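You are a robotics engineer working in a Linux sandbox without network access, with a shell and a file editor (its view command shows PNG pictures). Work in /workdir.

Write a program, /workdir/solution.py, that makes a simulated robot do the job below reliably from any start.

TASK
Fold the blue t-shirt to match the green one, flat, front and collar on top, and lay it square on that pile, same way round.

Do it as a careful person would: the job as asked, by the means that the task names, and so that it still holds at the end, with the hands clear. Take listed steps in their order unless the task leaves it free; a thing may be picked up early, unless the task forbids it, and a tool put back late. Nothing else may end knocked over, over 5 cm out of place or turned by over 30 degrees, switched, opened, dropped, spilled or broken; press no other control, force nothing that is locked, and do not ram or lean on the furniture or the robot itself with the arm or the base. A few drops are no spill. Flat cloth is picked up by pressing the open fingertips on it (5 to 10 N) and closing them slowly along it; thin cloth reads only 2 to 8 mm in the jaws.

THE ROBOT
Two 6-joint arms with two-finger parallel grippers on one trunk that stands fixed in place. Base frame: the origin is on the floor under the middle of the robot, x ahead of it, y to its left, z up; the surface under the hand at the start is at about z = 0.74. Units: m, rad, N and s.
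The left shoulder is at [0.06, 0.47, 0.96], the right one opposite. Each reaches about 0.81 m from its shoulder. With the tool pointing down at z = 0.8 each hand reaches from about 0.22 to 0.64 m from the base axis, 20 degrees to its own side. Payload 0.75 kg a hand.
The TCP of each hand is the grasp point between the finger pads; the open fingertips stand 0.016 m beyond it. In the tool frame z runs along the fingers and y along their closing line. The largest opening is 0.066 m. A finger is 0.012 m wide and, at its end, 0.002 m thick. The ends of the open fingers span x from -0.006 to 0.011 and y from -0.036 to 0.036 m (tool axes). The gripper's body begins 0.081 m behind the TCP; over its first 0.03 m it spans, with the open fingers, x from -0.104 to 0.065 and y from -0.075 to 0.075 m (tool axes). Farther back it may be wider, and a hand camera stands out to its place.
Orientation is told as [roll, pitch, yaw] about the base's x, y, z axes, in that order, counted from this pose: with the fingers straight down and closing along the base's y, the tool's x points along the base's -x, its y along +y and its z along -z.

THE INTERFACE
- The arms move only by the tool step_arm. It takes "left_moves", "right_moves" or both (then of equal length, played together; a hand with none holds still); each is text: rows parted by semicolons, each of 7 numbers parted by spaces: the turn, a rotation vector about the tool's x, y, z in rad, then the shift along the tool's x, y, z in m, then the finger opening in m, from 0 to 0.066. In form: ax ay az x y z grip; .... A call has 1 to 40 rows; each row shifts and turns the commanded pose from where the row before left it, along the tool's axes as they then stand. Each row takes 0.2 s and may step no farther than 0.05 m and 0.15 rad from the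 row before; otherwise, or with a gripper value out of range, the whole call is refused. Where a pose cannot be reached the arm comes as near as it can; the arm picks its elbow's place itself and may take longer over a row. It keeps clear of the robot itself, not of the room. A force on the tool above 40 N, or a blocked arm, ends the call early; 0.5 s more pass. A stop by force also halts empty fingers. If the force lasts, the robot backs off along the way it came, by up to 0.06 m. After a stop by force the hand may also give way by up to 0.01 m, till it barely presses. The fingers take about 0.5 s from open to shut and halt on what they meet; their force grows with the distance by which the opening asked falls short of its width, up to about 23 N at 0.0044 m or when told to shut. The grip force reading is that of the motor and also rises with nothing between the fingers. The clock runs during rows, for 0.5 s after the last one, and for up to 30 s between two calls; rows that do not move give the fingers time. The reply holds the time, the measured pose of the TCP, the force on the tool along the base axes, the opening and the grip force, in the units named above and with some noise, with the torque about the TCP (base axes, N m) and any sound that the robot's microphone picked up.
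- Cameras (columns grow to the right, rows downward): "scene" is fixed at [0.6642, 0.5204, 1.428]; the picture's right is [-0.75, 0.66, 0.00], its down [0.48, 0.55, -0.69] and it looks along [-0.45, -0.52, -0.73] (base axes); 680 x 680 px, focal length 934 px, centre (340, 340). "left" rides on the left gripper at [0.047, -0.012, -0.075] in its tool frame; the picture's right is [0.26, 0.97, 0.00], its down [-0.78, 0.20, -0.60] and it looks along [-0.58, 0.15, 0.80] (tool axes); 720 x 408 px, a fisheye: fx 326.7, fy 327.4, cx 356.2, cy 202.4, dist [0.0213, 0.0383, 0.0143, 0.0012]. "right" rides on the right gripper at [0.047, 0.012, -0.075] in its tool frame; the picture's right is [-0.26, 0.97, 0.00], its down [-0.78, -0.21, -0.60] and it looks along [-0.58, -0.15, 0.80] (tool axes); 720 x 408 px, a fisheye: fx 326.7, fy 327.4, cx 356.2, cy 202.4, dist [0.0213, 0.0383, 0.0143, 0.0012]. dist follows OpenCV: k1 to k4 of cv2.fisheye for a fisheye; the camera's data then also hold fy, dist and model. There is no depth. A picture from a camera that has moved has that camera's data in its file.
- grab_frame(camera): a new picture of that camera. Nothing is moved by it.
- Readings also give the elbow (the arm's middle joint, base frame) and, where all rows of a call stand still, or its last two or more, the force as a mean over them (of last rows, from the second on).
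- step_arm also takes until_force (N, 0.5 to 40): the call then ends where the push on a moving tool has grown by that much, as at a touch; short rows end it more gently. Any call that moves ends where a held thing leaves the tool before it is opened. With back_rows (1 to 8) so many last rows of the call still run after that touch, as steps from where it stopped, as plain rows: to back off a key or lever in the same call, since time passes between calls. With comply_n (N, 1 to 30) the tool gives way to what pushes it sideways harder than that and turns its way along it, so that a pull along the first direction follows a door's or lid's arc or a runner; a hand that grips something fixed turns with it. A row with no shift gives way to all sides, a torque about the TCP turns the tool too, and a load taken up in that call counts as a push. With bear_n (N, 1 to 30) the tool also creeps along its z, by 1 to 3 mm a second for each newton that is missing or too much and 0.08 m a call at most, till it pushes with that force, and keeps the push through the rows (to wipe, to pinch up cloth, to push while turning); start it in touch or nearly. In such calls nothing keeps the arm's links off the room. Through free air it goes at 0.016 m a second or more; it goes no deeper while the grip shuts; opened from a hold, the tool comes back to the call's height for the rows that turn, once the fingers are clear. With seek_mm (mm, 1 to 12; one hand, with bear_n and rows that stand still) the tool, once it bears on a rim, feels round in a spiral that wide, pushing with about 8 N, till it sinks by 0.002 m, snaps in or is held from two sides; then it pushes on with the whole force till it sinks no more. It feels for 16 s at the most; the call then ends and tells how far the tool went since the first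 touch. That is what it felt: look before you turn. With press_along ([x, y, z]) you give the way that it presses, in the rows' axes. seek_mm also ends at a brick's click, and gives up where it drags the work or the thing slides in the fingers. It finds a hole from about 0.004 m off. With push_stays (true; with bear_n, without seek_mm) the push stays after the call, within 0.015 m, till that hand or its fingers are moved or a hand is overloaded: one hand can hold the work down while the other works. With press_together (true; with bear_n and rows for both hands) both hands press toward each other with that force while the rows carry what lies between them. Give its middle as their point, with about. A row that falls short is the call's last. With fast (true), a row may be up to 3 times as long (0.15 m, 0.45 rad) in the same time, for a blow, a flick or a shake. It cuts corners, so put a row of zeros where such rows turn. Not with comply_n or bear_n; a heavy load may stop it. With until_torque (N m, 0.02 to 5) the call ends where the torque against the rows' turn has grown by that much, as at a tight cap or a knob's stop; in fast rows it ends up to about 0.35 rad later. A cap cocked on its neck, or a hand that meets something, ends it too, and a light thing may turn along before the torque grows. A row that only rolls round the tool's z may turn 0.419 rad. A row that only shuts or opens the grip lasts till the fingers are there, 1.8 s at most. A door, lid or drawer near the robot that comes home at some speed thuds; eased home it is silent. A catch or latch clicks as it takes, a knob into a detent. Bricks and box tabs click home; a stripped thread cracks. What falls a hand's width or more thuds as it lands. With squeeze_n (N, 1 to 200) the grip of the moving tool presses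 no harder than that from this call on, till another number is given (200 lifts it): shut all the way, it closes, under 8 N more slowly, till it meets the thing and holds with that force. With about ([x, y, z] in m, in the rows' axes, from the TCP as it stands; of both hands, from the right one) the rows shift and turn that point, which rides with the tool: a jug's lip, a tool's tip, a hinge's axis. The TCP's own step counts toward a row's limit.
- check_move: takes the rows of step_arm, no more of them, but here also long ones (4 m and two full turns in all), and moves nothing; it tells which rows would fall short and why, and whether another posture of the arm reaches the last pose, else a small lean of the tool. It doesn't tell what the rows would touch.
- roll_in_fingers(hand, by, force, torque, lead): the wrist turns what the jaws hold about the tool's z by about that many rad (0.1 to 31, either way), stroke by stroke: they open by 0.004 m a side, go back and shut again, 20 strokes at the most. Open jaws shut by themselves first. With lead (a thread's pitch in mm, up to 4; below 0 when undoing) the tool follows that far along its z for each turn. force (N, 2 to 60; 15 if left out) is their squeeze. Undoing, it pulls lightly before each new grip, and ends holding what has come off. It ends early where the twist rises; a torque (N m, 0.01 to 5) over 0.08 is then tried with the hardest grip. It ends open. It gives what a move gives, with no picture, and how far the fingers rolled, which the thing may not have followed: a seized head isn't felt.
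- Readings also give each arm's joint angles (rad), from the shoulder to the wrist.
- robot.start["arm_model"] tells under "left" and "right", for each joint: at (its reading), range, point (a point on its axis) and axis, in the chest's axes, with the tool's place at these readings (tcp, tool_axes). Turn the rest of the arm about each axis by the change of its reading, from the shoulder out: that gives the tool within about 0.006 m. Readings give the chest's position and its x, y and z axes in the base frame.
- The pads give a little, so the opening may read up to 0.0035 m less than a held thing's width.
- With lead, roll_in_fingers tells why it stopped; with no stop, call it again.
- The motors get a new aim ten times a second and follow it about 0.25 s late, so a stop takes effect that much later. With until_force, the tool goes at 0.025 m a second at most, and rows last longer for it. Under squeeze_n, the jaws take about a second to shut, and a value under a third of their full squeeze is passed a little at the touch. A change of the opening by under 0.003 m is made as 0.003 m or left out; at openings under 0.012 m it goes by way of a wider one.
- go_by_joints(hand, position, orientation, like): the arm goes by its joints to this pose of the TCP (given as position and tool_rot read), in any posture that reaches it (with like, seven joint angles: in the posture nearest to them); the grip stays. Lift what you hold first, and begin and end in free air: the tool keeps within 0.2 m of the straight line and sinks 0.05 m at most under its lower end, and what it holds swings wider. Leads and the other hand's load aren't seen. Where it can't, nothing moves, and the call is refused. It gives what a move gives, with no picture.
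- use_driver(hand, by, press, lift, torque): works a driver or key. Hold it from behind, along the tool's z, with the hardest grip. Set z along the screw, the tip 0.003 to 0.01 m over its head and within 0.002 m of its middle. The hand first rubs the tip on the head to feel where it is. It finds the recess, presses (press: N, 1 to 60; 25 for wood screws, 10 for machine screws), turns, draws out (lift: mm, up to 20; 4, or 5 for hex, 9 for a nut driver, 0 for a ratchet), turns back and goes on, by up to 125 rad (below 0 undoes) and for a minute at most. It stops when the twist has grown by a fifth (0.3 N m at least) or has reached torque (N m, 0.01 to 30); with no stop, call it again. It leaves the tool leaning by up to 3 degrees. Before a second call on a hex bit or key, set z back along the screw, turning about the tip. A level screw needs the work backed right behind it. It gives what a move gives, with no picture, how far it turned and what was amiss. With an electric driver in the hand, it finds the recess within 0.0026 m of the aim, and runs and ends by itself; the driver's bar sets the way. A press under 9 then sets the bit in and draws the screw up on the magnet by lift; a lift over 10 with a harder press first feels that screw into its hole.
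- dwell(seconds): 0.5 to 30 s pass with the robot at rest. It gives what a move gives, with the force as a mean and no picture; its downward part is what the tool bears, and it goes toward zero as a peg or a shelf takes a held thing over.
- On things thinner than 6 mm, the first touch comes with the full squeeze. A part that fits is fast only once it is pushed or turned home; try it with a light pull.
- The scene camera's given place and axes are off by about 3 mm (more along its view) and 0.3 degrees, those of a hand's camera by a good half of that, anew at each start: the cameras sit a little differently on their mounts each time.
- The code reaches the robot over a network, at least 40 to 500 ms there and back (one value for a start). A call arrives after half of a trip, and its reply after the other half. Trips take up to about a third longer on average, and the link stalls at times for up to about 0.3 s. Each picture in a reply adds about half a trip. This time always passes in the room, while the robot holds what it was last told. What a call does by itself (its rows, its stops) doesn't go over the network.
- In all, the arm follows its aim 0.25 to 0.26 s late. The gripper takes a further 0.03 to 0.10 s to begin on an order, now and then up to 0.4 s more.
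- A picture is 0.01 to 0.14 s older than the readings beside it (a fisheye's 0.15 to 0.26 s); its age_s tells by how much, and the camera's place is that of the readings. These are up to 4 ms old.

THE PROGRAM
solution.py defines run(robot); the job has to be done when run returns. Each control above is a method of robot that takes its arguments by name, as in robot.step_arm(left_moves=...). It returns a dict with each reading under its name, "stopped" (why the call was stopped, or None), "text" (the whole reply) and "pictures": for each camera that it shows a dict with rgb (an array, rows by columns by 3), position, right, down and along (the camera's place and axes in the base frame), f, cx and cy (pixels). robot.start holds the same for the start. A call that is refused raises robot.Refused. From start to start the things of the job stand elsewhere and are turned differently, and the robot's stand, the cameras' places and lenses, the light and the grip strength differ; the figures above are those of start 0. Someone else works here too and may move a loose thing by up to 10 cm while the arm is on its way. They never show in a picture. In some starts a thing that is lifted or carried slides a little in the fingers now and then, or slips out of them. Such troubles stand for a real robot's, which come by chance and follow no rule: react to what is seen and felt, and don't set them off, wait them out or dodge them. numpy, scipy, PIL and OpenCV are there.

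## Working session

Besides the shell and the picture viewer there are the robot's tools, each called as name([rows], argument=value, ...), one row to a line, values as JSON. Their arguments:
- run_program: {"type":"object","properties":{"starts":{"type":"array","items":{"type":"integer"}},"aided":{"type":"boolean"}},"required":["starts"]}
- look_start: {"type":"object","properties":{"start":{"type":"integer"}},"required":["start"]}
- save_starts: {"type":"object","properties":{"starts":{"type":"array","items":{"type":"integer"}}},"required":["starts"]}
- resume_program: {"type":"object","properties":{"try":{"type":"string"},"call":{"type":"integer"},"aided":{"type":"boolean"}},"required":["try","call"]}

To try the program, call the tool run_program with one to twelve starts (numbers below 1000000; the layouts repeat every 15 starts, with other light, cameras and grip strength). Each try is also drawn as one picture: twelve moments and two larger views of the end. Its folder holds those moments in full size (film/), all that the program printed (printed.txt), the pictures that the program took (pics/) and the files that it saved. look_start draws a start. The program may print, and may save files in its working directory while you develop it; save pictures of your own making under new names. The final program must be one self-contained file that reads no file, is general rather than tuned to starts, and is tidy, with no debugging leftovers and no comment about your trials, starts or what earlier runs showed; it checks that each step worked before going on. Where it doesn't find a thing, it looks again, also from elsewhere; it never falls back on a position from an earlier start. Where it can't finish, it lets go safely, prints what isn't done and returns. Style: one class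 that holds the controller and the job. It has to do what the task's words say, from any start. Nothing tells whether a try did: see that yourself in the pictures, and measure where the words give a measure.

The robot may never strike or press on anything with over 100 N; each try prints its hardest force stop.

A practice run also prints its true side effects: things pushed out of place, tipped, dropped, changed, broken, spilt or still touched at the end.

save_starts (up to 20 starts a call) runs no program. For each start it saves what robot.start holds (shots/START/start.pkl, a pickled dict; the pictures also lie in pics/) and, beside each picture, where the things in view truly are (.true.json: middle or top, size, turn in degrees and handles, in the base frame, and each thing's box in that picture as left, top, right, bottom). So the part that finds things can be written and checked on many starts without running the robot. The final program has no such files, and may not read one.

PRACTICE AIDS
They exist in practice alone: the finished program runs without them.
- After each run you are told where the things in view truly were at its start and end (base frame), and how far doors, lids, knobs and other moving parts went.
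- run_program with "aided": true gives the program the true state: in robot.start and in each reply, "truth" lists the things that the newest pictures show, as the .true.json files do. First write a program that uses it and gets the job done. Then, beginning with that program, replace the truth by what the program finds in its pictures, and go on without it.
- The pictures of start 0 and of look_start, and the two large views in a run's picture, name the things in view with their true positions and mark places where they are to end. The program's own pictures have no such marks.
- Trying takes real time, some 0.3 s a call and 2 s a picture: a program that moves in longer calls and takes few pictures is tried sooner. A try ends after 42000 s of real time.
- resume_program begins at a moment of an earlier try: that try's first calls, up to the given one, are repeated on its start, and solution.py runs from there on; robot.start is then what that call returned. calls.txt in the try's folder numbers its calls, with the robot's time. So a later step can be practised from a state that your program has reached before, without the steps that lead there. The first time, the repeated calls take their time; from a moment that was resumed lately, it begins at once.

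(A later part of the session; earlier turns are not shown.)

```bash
            end = dict(way[-1])
            for hand, p in poses.items():
                self.aim[hand] = np.where(np.isnan(p), self.aim[hand], p)
                end[hand] = self.motor_pose(hand, self.aim[hand])
            way += self.rows_between(way[-1], end, step)
        return self.play(way[1:] + way[-1:] * rest)

    def set_grip(self, hands, opening):
        for _ in range(2):
            for hand in hands:
                self.aim[hand] = np.r_[self.aim[hand][:6], opening]
            if self.play([{hand: np.r_[self.sent[hand][:6], opening] for hand in hands}]):
                return

    def holds(self, hand):
        return 0.0006 < self.reply[hand + "_opening"] < 0.025

    def lifted(self, z=0.89):
        """The key that takes both hands straight up, clear of the cloth and the pile."""
        return {hand: pose(z=max(self.aim[hand][2], z)) for hand in SIDE}, 0.04

    def parked(self, hand):
        return tilted((0.34, 0.40 * SIDE[hand]), 1.03, -SIDE[hand] * rad(40), grip=OPEN)

    # Seeing

    def look(self, camera):
        """A view: each pixel's label, with the camera's place as the motors tell it."""
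        picture = self.robot.grab_frame(camera=camera)["pictures"][camera]
        if camera not in self.rays:
            self.rays[camera] = self.pixel_rays(picture)
        view = {"camera": camera, "place": np.array(picture["position"], float),
                "axes": np.array([picture["right"], picture["down"], picture["along"]], float).T}
        if camera in SIDE:
            read = self.read_pose(camera, self.sent[camera])
            view["tip"], view["twists"] = read[:3], joint_twists(camera, read)
        image = cv2.GaussianBlur(picture["rgb"], (0, 0), 0.8).astype(np.float32) + 1
        spots, _ = self.on_plane(view, self.rays[camera][::6, ::6].reshape(-1, 3), TABLE)
        colours = image[::6, ::6].reshape(-1, 3)
        on_table = (np.abs(spots[:, 0] - 0.55) < 0.32) & (np.abs(spots[:, 1]) < 0.6)
        colours = colours[on_table] if on_table.sum() > 100 else colours
        pale = colours.min(1)
        image /= np.median(colours[pale >= 0.8 * np.percentile(pale, 98)], axis=0)
        red, green, blue = np.moveaxis(image, -1, 0)
        bright = image.max(-1)
        labels = np.where((bright > 0.42) | ((red > 1.6 * green) & (red > 0.2)), OTHER, HIDDEN).astype(np.uint8)
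        labels[(blue > 1.45 * red) & (bright > 0.25)] = BLUE
        labels[(green > 1.18 * red) & (green > 1.2 * blue) & (bright > 0.2)] = GREEN
        view["labels"] = cv2.medianBlur(labels, 3)
        return view

    @staticmethod
    def pixel_rays(picture):
        height, width = picture["rgb"].shape[:2]
        columns, rows = np.meshgrid(np.arange(width), np.arange(height))
        flat = np.stack([(columns - picture["cx"]) / picture["f"],
                         (rows - picture["cy"]) / picture.get("fy", picture["f"])], -1)
        if picture.get("model") == "fisheye":
            flat = cv2.fisheye.undistortPoints(flat, np.eye(3), np.array(picture["dist"], float))
        rays = np.dstack([flat, np.ones((height, width))])
        return rays / np.linalg.norm(rays, axis=-1, keepdims=True)

    def on_plane(self, view, rays, z, joint_errors=None):
        """Where a view's rays meet a level plane, and the sine of their slope."""
        origin, axes = view["place"], view["axes"]
        if view["camera"] in SIDE:
            twist = (joint_errors or self.joint_errors)[view["camera"]] @ view["twists"]
            turn = Rotation.from_rotvec(twist[:3]).as_matrix()
            origin, axes = view["tip"] + twist[3:] + turn @ (origin - view["tip"]), turn @ axes
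        rays = rays @ axes.T
        slope = np.maximum(-rays[:, 2], 0.02)
        return origin[:2] + rays[:, :2] * ((origin[2] - z) / slope)[:, None], slope

    def edge_rays(self, view, colour):
        """The rays to the rim of a colour, except where the robot makes that rim."""
        labels = view["labels"]
        patch = cv2.morphologyEx((labels == colour).astype(np.uint8), cv2.MORPH_OPEN, np.ones((5, 5)))
        rim = cv2.morphologyEx(patch, cv2.MORPH_GRADIENT, cv2.getStructuringElement(cv2.MORPH_CROSS, (3, 3)))
        hidden = cv2.morphologyEx((labels == HIDDEN).astype(np.uint8), cv2.MORPH_OPEN, np.ones((5, 5)))
        return self.rays[view["camera"]][(rim > 0) & (cv2.dilate(hidden, np.ones((9, 9))) == 0)]

    def edge_points(self, views, colour, z):
        """The rim of a colour on the table, one point to a small cell."""
        points = [np.zeros((0, 2))]
        for view in views:
            spots, slope = self.on_plane(view, self.edge_rays(view, colour), z)
            spots = spots[slope > 0.6]
            points.append(spots[np.unique(np.round(spots / 0.004), axis=0, return_index=True)[1]])
        return np.vstack(points)

    def search(self, views, colour, z, shape, sweep):
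        """The shape, moved to where it best covers a colour when turned by up to sweep degrees."""
        cell, corner, cells = 0.01, np.array([-0.2, -1.1]), (160, 220)
        votes = np.zeros(cells, np.float32)
        for view in views:
            labels = view["labels"][::3, ::3].ravel()
            spots, slope = self.on_plane(view, self.rays[view["camera"]][::3, ::3].reshape(-1, 3), z)
            index = np.round((spots - corner) / cell).astype(int)
            seen = (labels != HIDDEN) & (slope > 0.4) & ((index >= 0) & (index < cells)).all(1)
            np.add.at(votes, tuple(index[seen].T), np.where(labels[seen] == colour, 1, -1))
        middle = np.r_[outline(shape).mean(0), 0.0]
        matches = []
        for turn in rad(np.arange(-sweep, sweep + 1, 5)):
            polygon = outline(carried(shape, middle, np.array([0.4, 0.4, turn])))
            stamp = cv2.fillPoly(np.zeros((81, 81), np.float32), [np.round(polygon[:, ::-1] / cell).astype(np.int32)], 1)
            scores = cv2.matchTemplate(np.sign(votes), stamp, cv2.TM_CCORR)
            best = np.array(np.unravel_index(scores.argmax(), scores.shape))
            matches.append((scores.max(), *(corner + cell * best + 0.4), turn))
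        return carried(shape, middle, np.array(max(matches)[1:]))

    def measure(self, views, colour, z, guess, sweep):
        """The shape that fits the rim of a colour, or None if the views show no such thing."""
        shape = self.search(views, colour, z, guess, sweep)
        points = self.edge_points(views, colour, z)
        points = points[np.abs(distances(outline(shape), points)) < 0.06]
        if len(points) < 60:
            return None
        middle = np.r_[outline(shape).mean(0), 0.0]

        def varied(x):
            cut = shape + np.r_[0, 0, 0, 0.015 * x[3:]]
            return carried(cut, middle, middle + x[:3] * [0.03, 0.03, rad(6)])

        shape = varied(robust_fit(lambda x: distances(outline(varied(x)), points), 9))
        return shape if (np.abs(distances(outline(shape), points)) < 0.01).mean() > 0.6 else None

    def viewpoint(self, hand, xy, z, yaw, tilt=0.0):
        """A pose to look from, drawn in toward the shoulder until the hand needs little more lean."""
        p = tilted((max(xy[0], 0.28), xy[1]), z, yaw, tilt, OPEN)
        while strain(hand, p) > 0.025:
            p[:2] -= 0.01 * unit(p[:2] - SHOULDER[hand][:2])
        return p

    def find_blue(self, guess, z, sweep=30):
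        """Look down on the blue shirt from both sides, and from elsewhere if need be."""
        polygon = outline(guess)
        middle = (polygon.min(0) + polygon.max(0)) / 2
        spread = max(0.155, 0.4 * np.ptp(polygon[:, 1]))
        views = []
        for height, wider in ((1.03, 0.0), (1.10, 0.08), (1.00, 0.04)):
            self.move(self.lifted(), ({hand: self.viewpoint(hand, middle + [0, s * (spread + wider)], height, -s * np.pi / 2)
                                       for hand, s in SIDE.items()}, FREE), rest=2)
            views += [self.look(hand) for hand in SIDE]
            shape = self.measure(views, BLUE, z, guess, sweep)
            if shape is not None:
                return shape
        raise RuntimeError("the blue shirt does not lie as it should")

    def find_pile(self, guess, colour=GREEN, z=PILE_TOP - 0.005):
        """Look down on the pile's top shirt with the right hand, and from elsewhere if need be."""
        self.move(self.lifted(), ({"left": self.parked("left")}, FREE))
        middle, views = box(guess)[0][:2], []
        for shift in ((-0.10, 0.0), (0.0, 0.0), (-0.05, 0.12), (-0.05, -0.12)):
            self.move(({"right": self.viewpoint("right", middle + shift, 1.03, 0.0, -8)}, FREE), rest=2)
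            views.append(self.look("right"))
            shape = self.measure(views, colour, z, guess, 40) if len(views) > 1 else None
            if shape is not None:
                return shape
        raise RuntimeError("the pile cannot be found")

    def corner_shift(self, hand, shape, corner, z):
        """How far a corner lies from where it is expected, seen from close by; None if it is not there."""
        polygon = outline(shape)
        points = self.edge_points([self.look(hand)], BLUE, z)
        points = points[np.linalg.norm(points - corner, axis=1) < 0.06]
        if len(points) < 10:
            return None
        shift = 0.02 * robust_fit(lambda x: distances(polygon, points - 0.02 * x), 2)
        return shift if (np.abs(distances(polygon, points - shift)) < 0.008).mean() > 0.5 else None

    def calibrate(self):
        """Find the flat shirt and the pile, and the joints' errors from the shirt's outline."""
        shirt = np.r_[0.25, 0.1, 0.0, LIES_OPEN, LIES_OPEN]
        self.move(({hand: self.viewpoint(hand, (0.40, 0.08 + 0.22 * s), 1.06, -s * np.pi / 2)
                    for hand, s in SIDE.items()}, FREE), rest=2)
        views = [self.look(camera) for camera in ("scene", "left", "right")]
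        shirt = self.search(views, BLUE, TABLE, shirt, 60)
        for u, v, z, yaw, tilt in ((0.10, 0.24, 0.92, -80, 25), (0.24, 0.19, 0.94, -10, 0), (0.22, 0.14, 1.02, 60, -15)):
            self.move(({hand: self.viewpoint(hand, place(shirt, (u, s * v)), z, s * rad(yaw), tilt)
                        for hand, s in SIDE.items()}, FREE), rest=2)
            views += [self.look(hand) for hand in SIDE]
        shirt = self.search(views, BLUE, TABLE, shirt, 30)
        rims = []
        for view in views:
            rays = self.edge_rays(view, BLUE)
            spots, slope = self.on_plane(view, rays, TABLE)
            rays = rays[(slope > 0.4) & (np.abs(distances(outline(shirt), spots)) < 0.1)]
            rims.append(rays[::len(rays) // 120 + 1])

        def unpack(x):
            errors = {"left": JOINT_ERROR * x[:6], "right": JOINT_ERROR * x[6:12]}
            return errors, shirt + np.r_[x[12:15] * [0.05, 0.05, rad(10)], np.zeros(6)]

        def residuals(x):
            errors, moved = unpack(x)
            spots, slopes = zip(*(self.on_plane(v, r, TABLE + 0.002, errors) for v, r in zip(views, rims)))
            spots = (spots[0] + 0.002 * x[15:],) + spots[1:]
            return distances(outline(moved), np.vstack(spots)) * np.concatenate(slopes)

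        x = robust_fit(residuals, 17)
        if sum(map(len, rims)) < 300 or np.median(np.abs(residuals(x))) > 0.004:
            raise RuntimeError("the flat blue shirt cannot be made out")
        self.joint_errors, shirt = unpack(x)
        self.aim = {hand: self.true_pose(hand) for hand in SIDE}
        return shirt

    # Handling cloth

    def pinch(self, shape, grasps, z, depth, over=0.11):
        """Pinch the cloth with both hands. grasps holds by hand the pose, the corner and the way out of it."""
        self.move(self.lifted(TABLE + over),
                  ({hand: np.r_[p[:2], TABLE + over, p[3:6], OPEN] for hand, (p, _, _) in grasps.items()}, FREE))
        shifts = {hand: np.zeros(2) for hand in grasps}
        for attempt in range(3):
            self.move(({hand: pose(grasps[hand][0][:2] + shift, TABLE + 0.05, grip=OPEN)
                        for hand, shift in shifts.items()}, 0.03), rest=2)
            presses = {}
            for hand in shifts:
                p, corner, out = grasps[hand]
                moved = np.r_[shape[:2] + shifts[hand], shape[2:]]
                shift = self.corner_shift(hand, moved, corner + shifts[hand], z)
                if shift is None:
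                    return self.let_go()
                shifts[hand] = shifts[hand] + shift
                xy = p[:2] + shifts[hand] - 0.004 * unit(p[:2] - SHOULDER[hand][:2]) - 0.004 * attempt * out
                lean = p[4:6] - rad(V["roll"] + 2 * attempt) * out
                presses[hand] = pose(xy, TABLE - depth - 0.002 * attempt, p[3], lean, p[6])
            self.move(({hand: np.r_[p[:2], TABLE + 0.035, p[3:]] for hand, p in presses.items()}, 0.008),
                      ({hand: pose(z=TABLE + 0.01) for hand in presses}, 0.015), (presses, 0.012))
            self.set_grip(presses, 0.0)
            shifts = {hand: shift for hand, shift in shifts.items() if not self.holds(hand)}
            if not shifts:
                return True
            self.move(({hand: pose(z=TABLE + 0.05) for hand in shifts}, 0.03))
        return self.let_go()

    def let_go(self):
        """Open both hands and lift them off. Always False, as it ends a step that went wrong."""
        self.set_grip(SIDE, 0.04)
        self.move(self.lifted())
        return False

    def slide(self, poses, centre, shift, turn, depth, spread=0.0):
        """Press the shut fingers on the cloth and slide it, turning it about a centre."""
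        def key(part, z):
            return {hand: pose(centre + part * shift + (1 + part * spread) * turned(p[:2] - centre, part * turn),
                               TABLE + z, p[3] + part * turn, turned(p[4:6], part * turn), 0.0)
                    for hand, p in poses.items()}

        if self.move(self.lifted(), (key(0, 0.10), FREE), (key(0, 0.03), 0.035), (key(0, -depth), 0.015)):
            self.move(*[(key(part, 0.004 - depth), 0.022) for part in (0.25, 0.5, 0.75, 1.0)])
        self.move(self.lifted(TABLE + 0.10))

    # Folding the sides

    def corner_grasp(self, hand, side, shirt, corner, out, bite):
        """How to pinch a corner of the flat shirt: (pose, corner, way out) and the point held, or None."""
        corner, out = place(shirt, corner * [1, side]), turned(unit(out) * [1, side], shirt[2])
        opening = bite + 0.007
        options = sorted(((turn, tilt) for turn in range(-35, 36, 5) for tilt in range(-14, 45, 2)),
                         key=lambda option: option[0] ** 2 + option[1] ** 2)
        for turn, tilt in options:
            yaw = shirt[2] + wrap(bearing(out) - side * np.pi / 2 - shirt[2]) + rad(turn)
            closing = side * heading(yaw + np.pi / 2)
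            inner = corner - bite * unit(out + closing)
            ahead = np.interp(tilt, [-15, 0, 15], [-0.003, 0.004, 0.011])
            p = tilted(inner + closing * (opening / 2 + 0.001) + ahead * heading(yaw), TABLE - 0.01, yaw, tilt, opening)
            if strain(hand, p) <= 0 and clears_trunk(p):
                return (p, corner, closing), np.abs(local(shirt, inner))
        return None

    def side_grasps(self, side, shirt):
        """By hand, the grasps of one side's cuff (by that side's hand) and hem; None if out of reach."""
        grasps = {hand: self.corner_grasp(hand, side, shirt, CUFF_CORNER, (0.27, 0.96), 0.032) if s == side
                  else self.corner_grasp(hand, side, shirt, HEM_CORNER, (-1, 1), V["hem_bite"])
                  for hand, s in SIDE.items()}
        return grasps if all(grasps.values()) else None

    def bring_in_reach(self, side, shirt):
        """Slide the shirt by the least that lets both hands pinch one side of it."""
        shifts = sorted(((x, y) for x in np.arange(-0.12, 0.13, 0.02) for y in np.arange(-0.12, 0.13, 0.04)),
                        key=lambda shift: np.hypot(shift[0], 1.5 * shift[1]))
        for shift in map(np.array, shifts):
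            if all(self.side_grasps(side, np.r_[shirt[:2] + shift + (spare, 0), shirt[2:]]) for spare in (-0.02, 0.012)):
                break
        else:
            raise RuntimeError("the shirt lies out of reach")
        u = 0.35 if shift[0] >= 0 else 0.08
        poses = {hand: tilted(place(shirt, (u, 0.125 * s)), TABLE, -s * rad(52)) for hand, s in SIDE.items()}
        self.slide(poses, place(shirt, (u, 0)), shift, 0.0, 0.010, spread=0.04)
        return np.r_[shirt[:2] + shift, shirt[2:]]

    def fold_side(self, side, shirt, grasps, goal):
        """Draw the shirt taut to a goal frame by one side and fold that side in. Gives the shape to expect."""
        if not self.pinch(shirt, {hand: grasp for hand, (grasp, _) in grasps.items()}, TABLE + 0.003, 0.011):
            return shirt
        hem, shoulder = V["hem_crease"], V["shoulder_crease"]
        slant = (shoulder - hem) / SHOULDER_U
        drag, arc = [{} for _ in range(5)], [{} for _ in range(5)]
        for hand, (_, (u, v)) in grasps.items():
            cuff = SIDE[hand] == side
            start = self.aim[hand]
            yaw = start[3] + goal[2] - shirt[2]
            over_pile = cuff and side < 0
            height, slack = (0.07, 0.02) if over_pile else (0.035, 0.007) if cuff else (0.022, 0.006)
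            end = within_reach(hand, tilted(place(goal, (u, side * (v - slack))), TABLE + height, yaw, grip=0.0))
            for key, part in zip(drag, (0.12, 0.3, 0.5, 0.75, 1.0)):
                key[hand] = start + (end - start) * np.array([part, part, 0, part ** 2, part ** 2, part ** 2, 1])
                key[hand][2] = TABLE + height * min(1, 0.5 + part) + (SAG if cuff or side < 0 else SAG / 3)
            flap = v - hem - slant * u
            lean = leaning(0 if cuff else V["hem_lean"], goal[2] + side * np.pi / 2)
            peak = flap * (0.82 if cuff else V["arc"])
            for key, part, rise, sag in zip(arc, (0.275, 0.5, 0.725, 0.9, 0.985), (0.83, 1, 0.85, 0.51, 0.24), (1, 1, 0.5, 0, 0)):
                xy = place(goal, (u + 2 * flap * slant * part, side * (v - 2 * flap * part)))
                z = TABLE + max(height * (part < 0.5), peak * rise, 0.028) + SAG * sag
                key[hand] = pose(xy, z, yaw + (goal[2] - yaw) * part, lean * part, 0.0)
        expected = np.r_[goal, shirt[3:]]
        if not self.move(*[(key, 0.025) for key in drag]) or not self.move(*[(key, 0.03) for key in arc]):
            self.move(({hand: np.r_[p[:2], TABLE + 0.03, p[3:]] for hand, p in drag[-1].items()}, 0.03))
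            self.let_go()
            return expected
        self.set_grip(SIDE, 0.03)
        inward = heading(goal[2] - side * np.pi / 2)
        self.move(({hand: pose(self.aim[hand][:2] + V["back"] * inward, self.aim[hand][2] + 0.025) for hand in SIDE}, 0.02))
        expected[slice(3, 6) if side > 0 else slice(6, 9)] = 0.0, hem, shoulder
        return expected

    def fold_sides(self, shirt):
        first = -1 if shirt[1] > 0 else 1
        for side, x, y, angle in ((first, 0.272, 0.005, 6), (-first, 0.272, 0.025, 0)):
            for _ in range(4):
                grasps = self.side_grasps(side, shirt)
                if grasps is None:
                    shirt = self.bring_in_reach(side, shirt)
                else:
                    goal = np.array([x, side * max(y, side * shirt[1] + 0.022), side * rad(angle)])
                    shirt = self.fold_side(side, shirt, grasps, goal)
                shirt = self.find_blue(shirt, TABLE + 0.005)
                if not np.isnan(shirt[3 if side > 0 else 6]):
                    break
            else:
                raise RuntimeError("a side of the shirt could not be folded in")
        return shirt

    # Folding the hem up and turning the packet

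    def end_grasps(self, shape, bite, inset, opening, hands, tilt):
        """Grasps across the two near corners of a folded shape; hands names the left corner's hand first."""
        angle = box(shape)[0][2]
        grasps = {}
        for hand, side, corner in zip(hands, (1, -1), near_corners(shape)):
            xy = corner + turned((bite - opening / 2, -side * inset), angle)
            ahead = wrap(angle if SIDE[hand] == side else angle + np.pi)
            grasps[hand] = facing(hand, xy, TABLE, ahead, tilt, grip=opening), corner, -heading(angle)
        return grasps

    def fold_hem(self, strip):
        """Lift the hem, which draws the collar nearer, and lay it just short of the shoulders."""
        for _ in range(3):
            if self.pinch(strip, self.end_grasps(strip, 0.035, 0.02, 0.046, ("left", "right"), 36), TABLE + 0.008, 0.003):
                break
            strip = self.find_blue(strip, TABLE + 0.006)
        else:
            raise RuntimeError("the hem could not be pinched")
        angle = box(strip)[0][2]
        starts = {hand: self.aim[hand][:2] for hand in SIDE}
        end = 0.279 - V["hem_gap"]
        way = [(0.0, 0.04), (-0.015, 0.10), (-0.045, 0.175), (end - 0.252, 0.168), (end - 0.18, 0.168),
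               (end - 0.099, 0.129), (end - 0.036, 0.076), (end, 0.04)]
        keys = [({hand: facing(hand, starts[hand] + turned((u, 0.003 * s), angle), TABLE + z, angle, 36)
                  for hand, s in SIDE.items()}, 0.025 if u < 0 else 0.035) for u, z in way]
        if not self.move(*keys[:3], rest=1) or not self.move(*keys[3:]):
            raise RuntimeError("the hem slipped out of the fingers")
        self.set_grip(SIDE, 0.03)
        self.move(({hand: pose(self.aim[hand][:2] + turned((0.02, 0.02 * s), angle), self.aim[hand][2] + 0.04)
                    for hand, s in SIDE.items()}, 0.02))
        widths = strip[[4, 5, 7, 8]].reshape(2, 2)
        cuts = [(FOLDED[0], pair.mean(), pair[1]) for pair in widths]
        return self.find_blue(np.r_[strip[:2] - 0.12 * heading(angle), strip[2], np.ravel(cuts)], TABLE + 0.01)

    def turn_packet(self, packet, goal):
        """Turn the packet clockwise on the table, in strokes, until it lies at a goal frame."""
        for _ in range(5):
            frame = box(packet)[0]
            shift, turn = goal[:2] - frame[:2], wrap(goal[2] - frame[2] + rad(120)) - rad(120)
            if abs(turn) < rad(13) and np.abs(shift).max() < 0.022:
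                return packet
            strokes = np.ceil(abs(turn) / rad(110))
            shift, turn = shift / strokes, turn / strokes
            if strokes > 1:
                shift[0] = max(shift[0], 0.41 - frame[0])
            line = rad(85) - 1.08 * turn / 2
            poses = {hand: pose(frame[:2] + 0.066 * s * heading(line), TABLE, line - np.pi / 2, leaning(-21 * s, line))
                     for hand, s in SIDE.items()}
            self.slide(poses, frame[:2], shift, 1.08 * turn, 0.002)
            packet = self.find_blue(carried(packet, frame, frame + np.r_[shift, turn]), TABLE + 0.01)
        raise RuntimeError("the folded shirt could not be turned round")

    # Moving the pile

    @staticmethod
    def overreach(frame, size):
        """By how much a pile lies beyond where both hands can lay a shirt on it."""
        far, near = (place(frame, (u, 0.07)) - SHOULDER["left"][:2] for u in (size[0] / 2 + 0.01, 0.03 - size[0] / 2))
        return max(np.linalg.norm(far) - 0.755, np.linalg.norm(near) - 0.695, 0.383 - frame[0])

    @staticmethod
    def push_plan(frame, size, goal):
        """The direction into the face to push on, that face's depth, the push's offset along it and its room."""
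        shift, turn = goal[:2] - frame[:2], wrap(goal[2] - frame[2])
        course = wrap(bearing(shift) - frame[2] - turn / 2)
        face = int(np.round(course / (np.pi / 2)))
        depth, span = size[::-1] / 2 if face % 2 else size / 2
        slant = course - face * np.pi / 2
        offset = -(0.0064 * turn / np.linalg.norm(shift) + depth * np.sin(slant)) / np.cos(slant)
        return frame[2] + face * np.pi / 2, depth, offset, span - 0.047

    def work_spot(self, frame, size):
        """A frame, one push away, at which both hands reach the pile and which leaves room beside it."""
        options = []
        for angle in np.clip(rad(np.arange(-10, 16, 2.5)), frame[2] - rad(27), frame[2] + rad(27)):
            for slant in range(-30, 31, 3):
                course = heading((frame[2] + angle) / 2 + rad(90 + slant))
                spots = (np.r_[frame[:2] + length * course, angle] for length in np.arange(0.02, 0.5, 0.005))
                spot = next((s for s in spots if self.overreach(s, size) < -0.012), None)
                if spot is not None:
                    _, _, offset, room = self.push_plan(frame, size, spot)
                    cost = (place(spot, size / 2 * [[1, 1], [-1, 1]])[:, 1].max() + 0.0003 * abs(slant)
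                            + 0.1 * np.linalg.norm((spot - frame)[:2]) + 0.03 * abs(angle - frame[2]) + 2 * max(0, abs(offset) - room))
                    options.append((cost, *spot))
        if not options:
            raise RuntimeError("the pile cannot be brought within reach of both hands")
        return np.array(min(options)[1:])

    def push_pile(self, frame, size, goal):
        """Push the pile along an arc toward a goal with open fingers. Gives the frame to expect."""
        direction, depth, offset, room = self.push_plan(frame, size, goal)
        shift, turn = goal[:2] - frame[:2], wrap(goal[2] - frame[2])

        def middle(part):
            chord = part * np.sinc(part * turn / (2 * np.pi)) / np.sinc(turn / (2 * np.pi))
            return frame[:2] + chord * turned(shift, -turn * (1 - part) / 2)

        def key(part, gap, z):
            yaw = wrap(direction) + part * turn
            xy = middle(part) + turned((-depth - gap, np.clip(offset, -room, room)), yaw)
            return tilted(xy, TABLE + z, yaw, 20, OPEN)

        parts = np.linspace(0, 1, int(np.linalg.norm(shift) / 0.018) + 2)
        way = [key(0, 0.04, 0.005)] + [key(part, 0.003, 0.008) for part in parts]
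        reached = {hand: np.argmin([strain(hand, p) < 0.02 and clears_trunk(p) for p in way] + [False])
                   for hand in ("right", "left")}
        hand = max(reached, key=reached.get)
        if reached[hand] < 3:
            return frame
        part = parts[reached[hand] - 2]
        other = "left" if hand == "right" else "right"
        if self.move(self.lifted(0.92), ({other: self.parked(other)}, FREE), ({hand: key(0, 0.04, 0.16)}, FREE),
                     ({hand: key(0, 0.04, 0.05)}, 0.04), ({hand: way[0]}, 0.02)):
            self.move(*[({hand: p}, 0.02) for p in way[1:reached[hand]]])
        self.move(({hand: key(part, 0.03, 0.012)}, 0.02), ({hand: key(part, 0.04, 0.16)}, 0.04))
        return np.r_[middle(part), frame[2] + part * turn]

    def fetch_pile(self, pile, spot):
        """Push the pile until both hands reach it. Gives its shape and where it lay before."""
        pile = self.find_pile(pile)
        home = box(pile)[0]
        for attempt in range(4):
            frame, size = box(pile)
            if self.overreach(frame, size) < 0:
                return pile, home
            spot = self.work_spot(frame, size)
            pile = self.find_pile(carried(pile, frame, self.push_pile(frame, size, spot)))
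        raise RuntimeError("the pile could not be pushed within reach of both hands")

    def return_pile(self, pile, packet, home):
        """Push the pile back to where it lay, following it by the shirt on top."""
        frame, size = box(pile)
        for _ in range(4):
            if np.linalg.norm((frame - home)[:2]) < 0.02 and abs(wrap(frame[2] - home[2])) < rad(15):
                return packet
            before = box(packet)[0]
            packet = self.find_pile(carried(packet, frame, self.push_pile(frame, size, home)), BLUE, PILE_TOP + 0.01)
            frame = carried(frame, before, box(packet)[0])
        if np.linalg.norm((frame - home)[:2]) > 0.04:
            raise RuntimeError("the pile is not back in its place")
        return packet

    # Laying the packet on the pile

    def lay_on_pile(self, packet, pile):
        """Lift the packet by its fold, let it hang and lay it down from the pile's far edge."""
        bite = V["bite"]
        for _ in range(3):
            grasps = self.end_grasps(packet, bite, V["inset"], bite + 0.016, ("right", "left"), 33)
            if self.pinch(packet, grasps, TABLE + 0.011, 0.002, over=0.14):
                break
            packet = self.find_blue(packet, TABLE + 0.01)
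        else:
            raise RuntimeError("the folded shirt could not be pinched")
        (start, (length, _)), (frame, size) = box(packet), box(pile)
        held = {hand: local(start, self.aim[hand][:2]) * [1, -1] + (0, 0.003 * s) for hand, s in SIDE.items()}
        hang = length - 0.012
        top = PILE_TOP + hang + 0.03

        def key(at, u, z, pitch, tilt=20, wider=0.0):
            return {hand: facing(hand, place(at, held[hand] + (u, s * wider)), z, wrap(at[2]), 33 if s > 0 else tilt, pitch)
                    for hand, s in SIDE.items()}

        over = np.r_[place(start, (2 * np.mean([p[0] for p in held.values()]), 0)), start[2] + np.pi]
        far, near = size[0] / 2 + length / 2 + V["u0"] - 0.005, V["end"]
        keys = [(key(over, u, z, V["p0"] * part, 33), 0.03)
                for u, z, part in ((0, 0.79, 0.2), (-0.01, 0.87, 0.5), (-0.027, 0.94, 0.8), (-0.04, top, 1))]
        lower = []
        for part in (0.04, 0.2, 0.4, 0.6, 0.78, 0.92, 1.0):
            height = (1 - part) * (1 - V["taut"]) + V["taut"] * np.sqrt(1 - part ** 2) * (1 - 0.3 * part ** 2)
            z = PILE_TOP + 0.022 + hang * height - 0.035 * (1 - part)
            lower.append((key(frame, far + (near - far) * part, z, V["p0"] + (V["pe"] - V["p0"]) * part), 0.022))
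        if not (self.move(*keys) and self.move((key(frame, far, top, V["p0"]), 0.025), rest=2) and self.move(*lower)):
            raise RuntimeError("the folded shirt slipped out of the fingers")
        self.set_grip(SIDE, V["op"])
        self.move((key(frame, near - V["cm"], PILE_TOP + 0.05, V["pe"], wider=0.012), 0.015),
                  (key(frame, near - V["cm"], 0.92, 0, wider=0.04), 0.04))
        return self.find_pile(carried(packet, start, frame), BLUE, PILE_TOP + 0.01)

    # The job

    def do_job(self):
        shirt = self.calibrate()
        pile = self.find_pile(np.r_[0.12, -0.33, 0.0, FOLDED, FOLDED])
        packet = self.fold_hem(self.fold_sides(self.find_blue(shirt, TABLE + 0.003)))
        frame, size = box(pile)
        spot = self.work_spot(frame, size)
        edge = place(spot, size / 2 * [[-1, 1], [1, 1]])
        beside = max(0.08, np.interp(0.47, *edge.T) + 0.185, edge[:, 1].max() + 0.125)
        packet = self.turn_packet(packet, np.array([0.37, beside, np.pi]))
        pile, home = self.fetch_pile(pile, spot)
        packet = self.lay_on_pile(packet, pile)
        self.return_pile(pile, packet, home)

    def run(self):
        try:
            self.do_job()
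        except (RuntimeError, self.robot.Refused) as trouble:
            print("Not done:", trouble)
            self.let_go()
        self.move(self.lifted(0.95), ({hand: self.parked(hand) for hand in SIDE}, FREE))


def run(robot):
    ShirtFolder(robot).run()
E
cat > wrap.py <<'E'


# ---- development wrapper ----
import pickle as _pk, time as _tm, traceback as _tb
_LOG=open('log.txt','w'); _PICS=[]; _TAG=['start']; _T={}; _t0=_tm.time(); _F=[None]
np.set_printoptions(suppress=True,precision=3,linewidth=250)
def print(*a): _LOG.write(' '.join(str(x) for x in a)+'\n'); _LOG.flush()
def _deg(a): return np.round(np.degrees(a),1)
def _save():
    if _F[0] is not None and not getattr(_F[0].robot.r,'fake',False): _pk.dump(_PICS,open('log.pkl','wb'))
class _Spy:
    def __init__(s,r): s.r=r; s.start=r.start; s.Refused=r.Refused; s.n=0; s.last=r.start; s.note(r.start)
    def note(s,r):
        for o in r.get('truth') or []: _T[o['name'].split()[-2]]=o
    def step_arm(s,**k):
        s.n+=1; s.last=r=s.r.step_arm(**k)
        extra=[x for x in r['text'].split('\n') if 'stopped' in x or 'out of reach' in x]
        if extra: print('SHORT',_TAG[0],s.n,extra)
        return r
    def grab_frame(s,camera,debug=''):
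        s.n+=1; r=s.r.grab_frame(camera=camera); s.note(r); p=r['pictures'][camera]; f=_F[0]
        if not getattr(s.r,'fake',False):
            _PICS.append(dict(tag=_TAG[0]+debug,cam=camera,n=s.n,pic={k:v for k,v in p.items() if k!='rgb'},read={'truth':r.get('truth')},last={k:v for k,v in s.last.items() if k not in('pictures','arm_model')},
                sent=dict(f.sent),err=dict(f.joint_errors),jpg=cv2.imencode('.jpg',p['rgb'],[cv2.IMWRITE_JPEG_QUALITY,85 if debug else 95,cv2.IMWRITE_JPEG_SAMPLING_FACTOR,cv2.IMWRITE_JPEG_SAMPLING_FACTOR_444])[1].tobytes()))
        return r
def _state(f,tag,hands=SIDE):
    for h in hands:
        p=f.true_pose(h); print(f"  {tag:10s} c={f.robot.n} t={f.reply['time_s']} w={_tm.time()-_t0:.0f} {h[0]} tip={p[:3].round(3).tolist()} rot={_deg(p[3:6]).round().astype(int).tolist()} err={np.round((p-f.aim[h])[:3]*1000).astype(int).tolist()} F={f.reply[h+'_ft_force']} o={f.reply[h+'_opening']}")
def _truth():
    b=_T.get('blue')
    if b: print('  truth',_TAG[0],b['own_corners'],'neck',b['neck'],'top',b['top_z'],'c',b['corners'])
def _shape(s):
    o=f'fr={s[:2].round(3).tolist()} {_deg(s[2])} cuts={np.round(s[3:]*1000).tolist()}'
    if not np.isnan(s).any(): fr,sz=box(s); o+=f' box={fr[:2].round(3).tolist()} {_deg(wrap(fr[2]))} {sz.round(3).tolist()}'
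    return o
class _Dev(ShirtFolder):
    def tag(s,t): _TAG[0]=t
    def calibrate(s):
        s.tag('cal'); r=super().calibrate(); print('CAL',{h:_deg(e).tolist() for h,e in s.joint_errors.items()},_shape(r),'t',s.reply['time_s']); _truth(); return r
    def measure(s,views,colour,z,guess,sweep):
        r=super().measure(views,colour,z,guess,sweep)
        if _PICS: _PICS[-1]['fit']=dict(n=len(views),colour=colour,z=z,guess=guess,sweep=sweep,shape=r)
        print('FIT',_TAG[0],'blue' if colour==BLUE else 'green',len(views),None if r is None else _shape(r),f't={s.reply["time_s"]} w={_tm.time()-_t0:.0f} c={s.robot.n}')
        if colour==BLUE: _truth()
        if z>0.76: print('  pile',{k:(_T[k]['centre'][:2],_T[k]['yaw']+90) for k in('green','red') if k in _T})
        _save(); return r
    def corner_shift(s,hand,shape,corner,z):
        r=super().corner_shift(hand,shape,corner,z); print('  shift',_TAG[0],hand,None if r is None else np.round(r*1000))
        if _PICS: _PICS[-1]['corner']=dict(shape=shape,corner=corner,z=z,shift=r)
        return r
    def snap(s,t,cams=('scene','left','right')):
        for c in cams: s.robot.grab_frame(c,t)
        _truth()
    def set_grip(s,hands,opening):
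        _state(s,_TAG[0]+('press' if opening==0 else 'down'),hands); s.snap('press' if opening==0 else 'down',tuple(hands) if opening==0 else ('scene','left','right')); super().set_grip(hands,opening)
        if opening==0: _state(s,_TAG[0]+'shut',hands); s.snap('shut',tuple(hands))
    def move(s,*k,**kw):
        r=super().move(*k,**kw)
        if all(s.aim[h][6]==0 and s.holds(h) for h in SIDE) and not getattr(s.robot.r,'fake',False): _state(s,_TAG[0]+'held'); s.snap('held')
        return r
    def fold_side(s,side,*a): s.tag('L' if side>0 else 'R'); print('GRASP',{h:(g[0][0][:2].round(3).tolist(),_deg(g[0][0][3:6]).tolist(),g[1].round(3).tolist()) for h,g in a[1].items()},'goal',a[2]); return super().fold_side(side,*a)
    def bring_in_reach(s,*a): s.tag('pre'); r=super().bring_in_reach(*a); print('BRING',(r-a[1])[:2]); return r
    def fold_hem(s,*a): s.tag('H'); return super().fold_hem(*a)
    def turn_packet(s,*a): s.tag('W'); print('TURN goal',a[1]); return super().turn_packet(*a)
    def push_pile(s,frame,size,goal): s.tag('P'); r=super().push_pile(frame,size,goal); print('PUSH',frame[:2],_deg(frame[2]),'goal',goal[:2],_deg(goal[2]),'expect',r[:2],_deg(r[2])); return r
    def lay_on_pile(s,*a): s.tag('T'); return super().lay_on_pile(*a)
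_VARS=VARIANTS
def run(robot):
    V.update(_VARS.get(robot.start['left_position'][1],{})); print(V)
    f=_F[0]=_Dev(_Spy(robot))
    if hasattr(robot,'attach'): robot.attach(f)
    try: f.run(); f.tag('end'); f.snap('',('scene',)); print('END',f.reply['time_s'],_T)
    except Exception: print(_tb.format_exc())
    finally: _save()
E
cat > mk.sh <<'E'
#!/bin/bash
cd /workdir/dev; (cat main.py; echo; cat variants.py; cat wrap.py) > ../solution.py
E
chmod +x mk.sh; echo "VARIANTS={}" > variants.py
cat > fake2.py <<'E'
# kinematic stand-in with drawn pictures; the cloth does what the program expects of it, with noise
import sys,importlib,numpy as np,cv2,time
from fake import *
from geo import rays,camR
sys.path.insert(0,'/workdir')
import solution as S
class Fake2(Fake):
    def __init__(s,i):
        super().__init__(i); s.rng=np.random.default_rng(i); T={o['name'].split()[-2]:o for o in s.start['truth']}; s.start.pop('truth')
        c=np.array(T['blue']['own_corners'])[:,:2]; d=c[2]+c[1]-c[3]-c[0]
        s.blue=np.r_[(c[0]+c[1])/2,np.arctan2(d[1],d[0])-np.pi/2,[np.nan]*6]; s.bz=0.742
        P=[(.499,-.256,7),(.572,-.359,-22),(.411,-.404,8),(.457,-.265,-22),(.378,-.325,-9),(.44,-.46,31),(.468,-.355,14),(.467,-.42,-12),(.40,-.335,2),(.441,-.314,3),(.421,-.257,1),(.454,-.301,-19),(.514,-.313,-2),(.394,-.259,6),(.456,-.423,-15)][i%15]
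        g=np.r_[0,0,0,S.FOLDED,S.FOLDED]; s.green=S.carried(g,S.box(g)[0],np.array([P[0],P[1],np.radians(P[2])]))
        s.dq={h:s.rng.normal(size=6)*np.radians([.9,.4,.4,2.5,1.3,3]) for h in s.p}; s.cam={}
        for c,p in s.start['pictures'].items():
            H,W=p['rgb'].shape[:2]; r=rays(p,np.stack(np.meshgrid(np.arange(W),np.arange(H)),-1)).astype(np.float32)
            if c=='scene': s.cam[c]=(r,None,None,None); continue
            m=cv2.morphologyEx((p['rgb'].max(-1)<0.3*np.percentile(p['rgb'],95)).astype(np.uint8),cv2.MORPH_CLOSE,np.ones((9,9)))>0; m[:95]=False
            s.cam[c]=(r,s.R[c].T@(p['position']-s.p[c]),s.R[c].T@camR(p),m)
    def rep(s): s.start['truth']=0; r=super().rep(); s.start.pop('truth'); r['text']=''; return r
    def grab_frame(s,camera):
        s.t+=0.15; r,c0,R0_,m=s.cam[camera]; p=dict(s.start['pictures'][camera]); C,R=p['position'],camR(p)
        if m is not None:
            h=camera; a=s.arm[h]; x0,Q0=a.fk(a.q)[:2]; x1,Q1=a.fk(a.q+s.dq[h])[:2]; Q=Q1@Q0.T@s.R[h]; x=s.p[h]+x1-x0
            C,R=x+Q@c0,Q@R0_; Rr=s.R[h]@R0_; p.update(position=s.p[h]+s.R[h]@c0,right=Rr[:,0],down=Rr[:,1],along=Rr[:,2])
        d=r@R.T.astype(np.float32); im=np.empty(r.shape,np.uint8); im[:]=(200,190,170)
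        for shape,z,col in sorted(((s.green,0.777,(84,115,72)),(s.blue,s.bz,(80,115,145))),key=lambda t:t[1]):
            k=(z-C[2])/np.minimum(d[...,2],-0.01); M=cv2.fillPoly(np.zeros((1200,1800),np.uint8),[np.round((S.outline(shape)[:,::-1]+[0.9,0])*16000).astype(np.int32)],1,shift=4)
            im[cv2.remap(M,((C[1]+d[...,1]*k+0.9)*1000).astype(np.float32),((C[0]+d[...,0]*k)*1000).astype(np.float32),cv2.INTER_NEAREST)>0]=col
        if m is not None: im[m]=(35,33,30)
        p['rgb']=im; s.pic=im; return {'pictures':{camera:p}}
    def noisy(s,sh,k=1):
        m=np.r_[S.outline(sh).mean(0),0]; return S.carried(sh,m,m+s.rng.normal(size=3)*[.006,.006,.04]*k)
    def attach(s,f):
        s.f=f; fb,fp,pp=f.find_blue,f.find_pile,f.push_pile
        def find_blue(g,z,*a):
            if S._TAG[0]!='cal': s.blue=s.noisy(g); s.bz=z
            return fb(g,z,*a)
        def push_pile(fr,size,goal):
            r=pp(fr,size,goal); r2=r+s.rng.normal(size=3)*[.006,.006,.04]; s.green=S.carried(s.green,fr,r2)
            if s.bz>0.78: s.blue=S.carried(s.blue,fr,r2)
            return r
        def find_pile(g,colour=S.GREEN,*a):
            if colour==S.BLUE and s.bz<0.78: s.blue=s.noisy(g); s.bz=0.792
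            return fp(g,colour,*a)
        f.find_blue,f.find_pile,f.push_pile=find_blue,find_pile,push_pile
if __name__=='__main__':
    for i in sys.argv[1:]:
        f=Fake2(int(i)); t=time.time(); S.print('=====',i,{h:np.degrees(d).round(1).tolist() for h,d in f.dq.items()},f.blue[:3],S.box(f.green)[0]); S._TAG[0]='start'; S.run(f); print(i,'time',round(f.t),'cpu',round(time.time()-t))
E
./mk.sh; python3 fake2.py 0; cut -c1-200 log.txt
```

```text
!! 0 t=165.8 hands 0.04 [ 0.362 -0.134  0.896] [ 0.398 -0.283  0.9  ]
0 time 198 cpu 4
===== 0 {'left': [0.1, -0.1, 0.3, 0.3, -0.7, 1.1], 'right': [1.2, 0.4, -0.3, -3.2, -0.8, 0.1]} [ 0.293  0.207 -0.156] [ 0.499 -0.256  0.122]
{'hem_crease': 0.08, 'shoulder_crease': 0.097, 'arc': 0.9, 'hem_bite': 0.042, 'hem_lean': 35, 'roll': 1.5, 'back': 0.02, 'hem_gap': 0.055, 'bite': 0.027, 'inset': 0.026, 'p0': 25, 'pe': 15, 'taut': 0.
CAL {'left': [-0.3, 0.2, -0.0, -0.2, -0.6, -1.2], 'right': [1.2, 0.3, -0.2, -3.2, -0.8, 0.2]} fr=[0.293, 0.207] -9.0 cuts=[nan, nan, nan, nan, nan, nan] t 12.2
FIT cal green 2 fr=[0.165, -0.298] 7.0 cuts=[221.0, 95.0, 95.0, 221.0, 95.0, 95.0] box=[0.498, -0.257] 7.0 [0.229, 0.19] t=20.6 w=1 c=18
  pile {}
FIT cal blue 2 fr=[0.293, 0.207] -8.9 cuts=[nan, nan, nan, nan, nan, nan] t=24.2 w=1 c=21
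GRASP {'left': ([0.283, 0.049], [-53.9, 0.0, -0.0], [0.03, 0.137]), 'right': ([0.598, -0.089], [6.8, 23.8, 2.8], [0.331, 0.228])} goal [ 0.272 -0.005 -0.105]
  shift R left [-1. -1.]
  shift R right [0. 0.]
  Rpress     c=26 t=31.3 w=1 l tip=[0.28, 0.052, 0.729] rot=[-54, 1, 1] err=[0, 0, 0] F=[0.3, -1.2, -0.4] o=0.049
  Rpress     c=26 t=31.3 w=1 r tip=[0.595, -0.091, 0.729] rot=[7, 24, 4] err=[0, 0, 0] F=[-0.2, 0.3, 0.6] o=0.039
  Rshut      c=29 t=33.5 w=1 l tip=[0.28, 0.052, 0.729] rot=[-54, 1, 1] err=[0, 0, 0] F=[0.3, -1.2, -0.4] o=0.004
  Rshut      c=29 t=33.5 w=1 r tip=[0.595, -0.091, 0.729] rot=[7, 24, 4] err=[0, 0, 0] F=[-0.2, 0.3, 0.6] o=0.004
  Rdown      c=33 t=40.1 w=1 l tip=[0.303, -0.036, 0.768] rot=[-7, -4, -34] err=[0, 0, 0] F=[0.3, -1.2, -0.4] o=0.004
  Rdown      c=33 t=40.1 w=1 r tip=[0.616, -0.003, 0.768] rot=[-6, 31, 26] err=[0, 0, 0] F=[-0.2, 0.3, 0.6] o=0.004
FIT R blue 2 fr=[0.257, 0.01] -8.9 cuts=[nan, nan, nan, 0.0, 80.0, 97.0] t=47.8 w=2 c=41
GRASP {'left': ([0.637, 0.2], [-19.6, 13.2, -4.7], [0.333, 0.228]), 'right': ([0.3, 0.168], [41.1, 24.1, 21.1], [0.031, 0.138])} goal [0.272 0.032 0.   ]
  shift L left [ 0. -1.]
  shift L right [2. 2.]
  Lpress     c=46 t=54.5 w=2 l tip=[0.634, 0.2, 0.729] rot=[-20, 13, -6] err=[0, 0, 0] F=[0.3, -1.2, -0.4] o=0.039
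  Lpress     c=46 t=54.5 w=2 r tip=[0.3, 0.166, 0.729] rot=[41, 25, 20] err=[0, 0, 0] F=[-0.2, 0.3, 0.6] o=0.049
  Lshut      c=49 t=56.7 w=2 l tip=[0.634, 0.2, 0.729] rot=[-20, 13, -6] err=[0, 0, 0] F=[0.3, -1.2, -0.4] o=0.004
  Lshut      c=49 t=56.7 w=2 r tip=[0.3, 0.166, 0.729] rot=[41, 25, 20] err=[0, 0, 0] F=[-0.2, 0.3, 0.6] o=0.004
  Ldown      c=53 t=62.6 w=2 l tip=[0.615, -0.005, 0.768] rot=[0, 32, -28] err=[0, 0, 0] F=[0.3, -1.2, -0.4] o=0.004
  Ldown      c=53 t=62.6 w=2 r tip=[0.307, 0.058, 0.768] rot=[1, 0, 34] err=[0, 0, 0] F=[-0.2, 0.3, 0.6] o=0.004
FIT L blue 2 fr=[0.267, 0.032] -0.5 cuts=[0.0, 81.0, 96.0, 0.0, 79.0, 97.0] box=[0.492, 0.03] -0.7 [0.45, 0.176] t=70.4 w=2 c=61
  shift H left [0. 1.]
  shift H right [-1. -2.]
  Hpress     c=66 t=76.9 w=2 l tip=[0.277, 0.097, 0.737] rot=[-91, 1, -36] err=[0, 0, 0] F=[0.3, -1.2, -0.4] o=0.046
  Hpress     c=66 t=76.9 w=2 r tip=[0.276, -0.033, 0.737] rot=[89, 3, 37] err=[0, 0, 0] F=[-0.2, 0.3, 0.6] o=0.046
  Hshut      c=69 t=79.1 w=2 l tip=[0.277, 0.097, 0.737] rot=[-91, 1, -36] err=[0, 0, 0] F=[0.3, -1.2, -0.4] o=0.004
  Hshut      c=69 t=79.1 w=2 r tip=[0.276, -0.033, 0.737] rot=[89, 3, 37] err=[0, 0, 0] F=[-0.2, 0.3, 0.6] o=0.004
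  Hdown      c=73 t=85.2 w=2 l tip=[0.501, 0.098, 0.78] rot=[-91, 0, -36] err=[0, 0, 0] F=[0.3, -1.2, -0.4] o=0.004
  Hdown      c=73 t=85.2 w=2 r tip=[0.5, -0.039, 0.78] rot=[89, 0, 36] err=[0, 0, 0] F=[-0.2, 0.3, 0.6] o=0.004
FIT H blue 2 fr=[0.149, 0.043] -1.0 cuts=[220.0, 87.0, 96.0, 221.0, 89.0, 97.0] box=[0.484, 0.036] -1.0 [0.23, 0.185] t=91.3 w=2 c=81
TURN goal [0.37  0.098 3.142]
FIT W blue 2 fr=[0.432, 0.398] -89.6 cuts=[220.0, 88.0, 95.0, 220.0, 89.0, 99.0] box=[0.434, 0.063] -89.9 [0.23, 0.185] t=107.4 w=3 c=87
FIT W blue 2 fr=[0.71, 0.087] -181.4 cuts=[220.0, 87.0, 96.0, 220.0, 89.0, 98.0] box=[0.375, 0.096] 178.6 [0.23, 0.185] t=123.3 w=3 c=93
FIT W green 2 fr=[0.165, -0.299] 7.1 cuts=[221.0, 95.0, 96.0, 221.0, 94.0, 95.0] box=[0.498, -0.256] 7.1 [0.229, 0.19] t=130.9 w=3 c=98
  pile {}
PUSH [ 0.498 -0.256] 7.1 goal [ 0.442 -0.192] 15.0 expect [ 0.442 -0.192] 15.0
FIT P green 2 fr=[0.114, -0.286] 15.6 cuts=[221.0, 96.0, 96.0, 220.0, 93.0, 95.0] box=[0.436, -0.195] 15.4 [0.229, 0.19] t=146.4 w=4 c=106
  pile {}
  shift T right [-0. -1.]
  shift T left [-1.  1.]
  Tpress     c=111 t=153.9 w=4 r tip=[0.48, 0.028, 0.738] rot=[89, -1, 33] err=[0, 0, 0] F=[-0.2, 0.3, 0.6] o=0.043
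  Tpress     c=111 t=153.9 w=4 l tip=[0.482, 0.158, 0.738] rot=[-91, -2, -33] err=[0, 0, 0] F=[0.3, -1.2, -0.4] o=0.043
  Tshut      c=114 t=156.1 w=4 r tip=[0.48, 0.028, 0.738] rot=[89, -1, 33] err=[0, 0, 0] F=[-0.2, 0.3, 0.6] o=0.004
  Tshut      c=114 t=156.1 w=4 l tip=[0.482, 0.158, 0.738] rot=[-91, -2, -33] err=[0, 0, 0] F=[0.3, -1.2, -0.4] o=0.004
  Tdown      c=119 t=167.7 w=4 l tip=[0.317, -0.158, 0.804] rot=[-74, 23, -28] err=[0, 0, 0] F=[0.3, -1.2, -0.4] o=0.004
  Tdown      c=119 t=167.7 w=4 r tip=[0.352, -0.29, 0.804] rot=[105, 9, 23] err=[0, 0, 0] F=[-0.2, 0.3, 0.6] o=0.004
FIT T blue 2 fr=[0.106, -0.284] -344.7 cuts=[219.0, 88.0, 96.0, 219.0, 89.0, 98.0] box=[0.429, -0.197] 15.0 [0.231, 0.186] t=180.8 w=4 c=129
  pile {}
PUSH [ 0.436 -0.195] 15.4 goal [ 0.498 -0.256] 7.1 expect [ 0.498 -0.256] 7.1
FIT P blue 2 fr=[0.162, -0.3] -352.4 cuts=[219.0, 88.0, 97.0, 220.0, 88.0, 98.0] box=[0.494, -0.256] 7.5 [0.23, 0.186] t=195.5 w=4 c=137
  pile {}
END 197.5 {}
```

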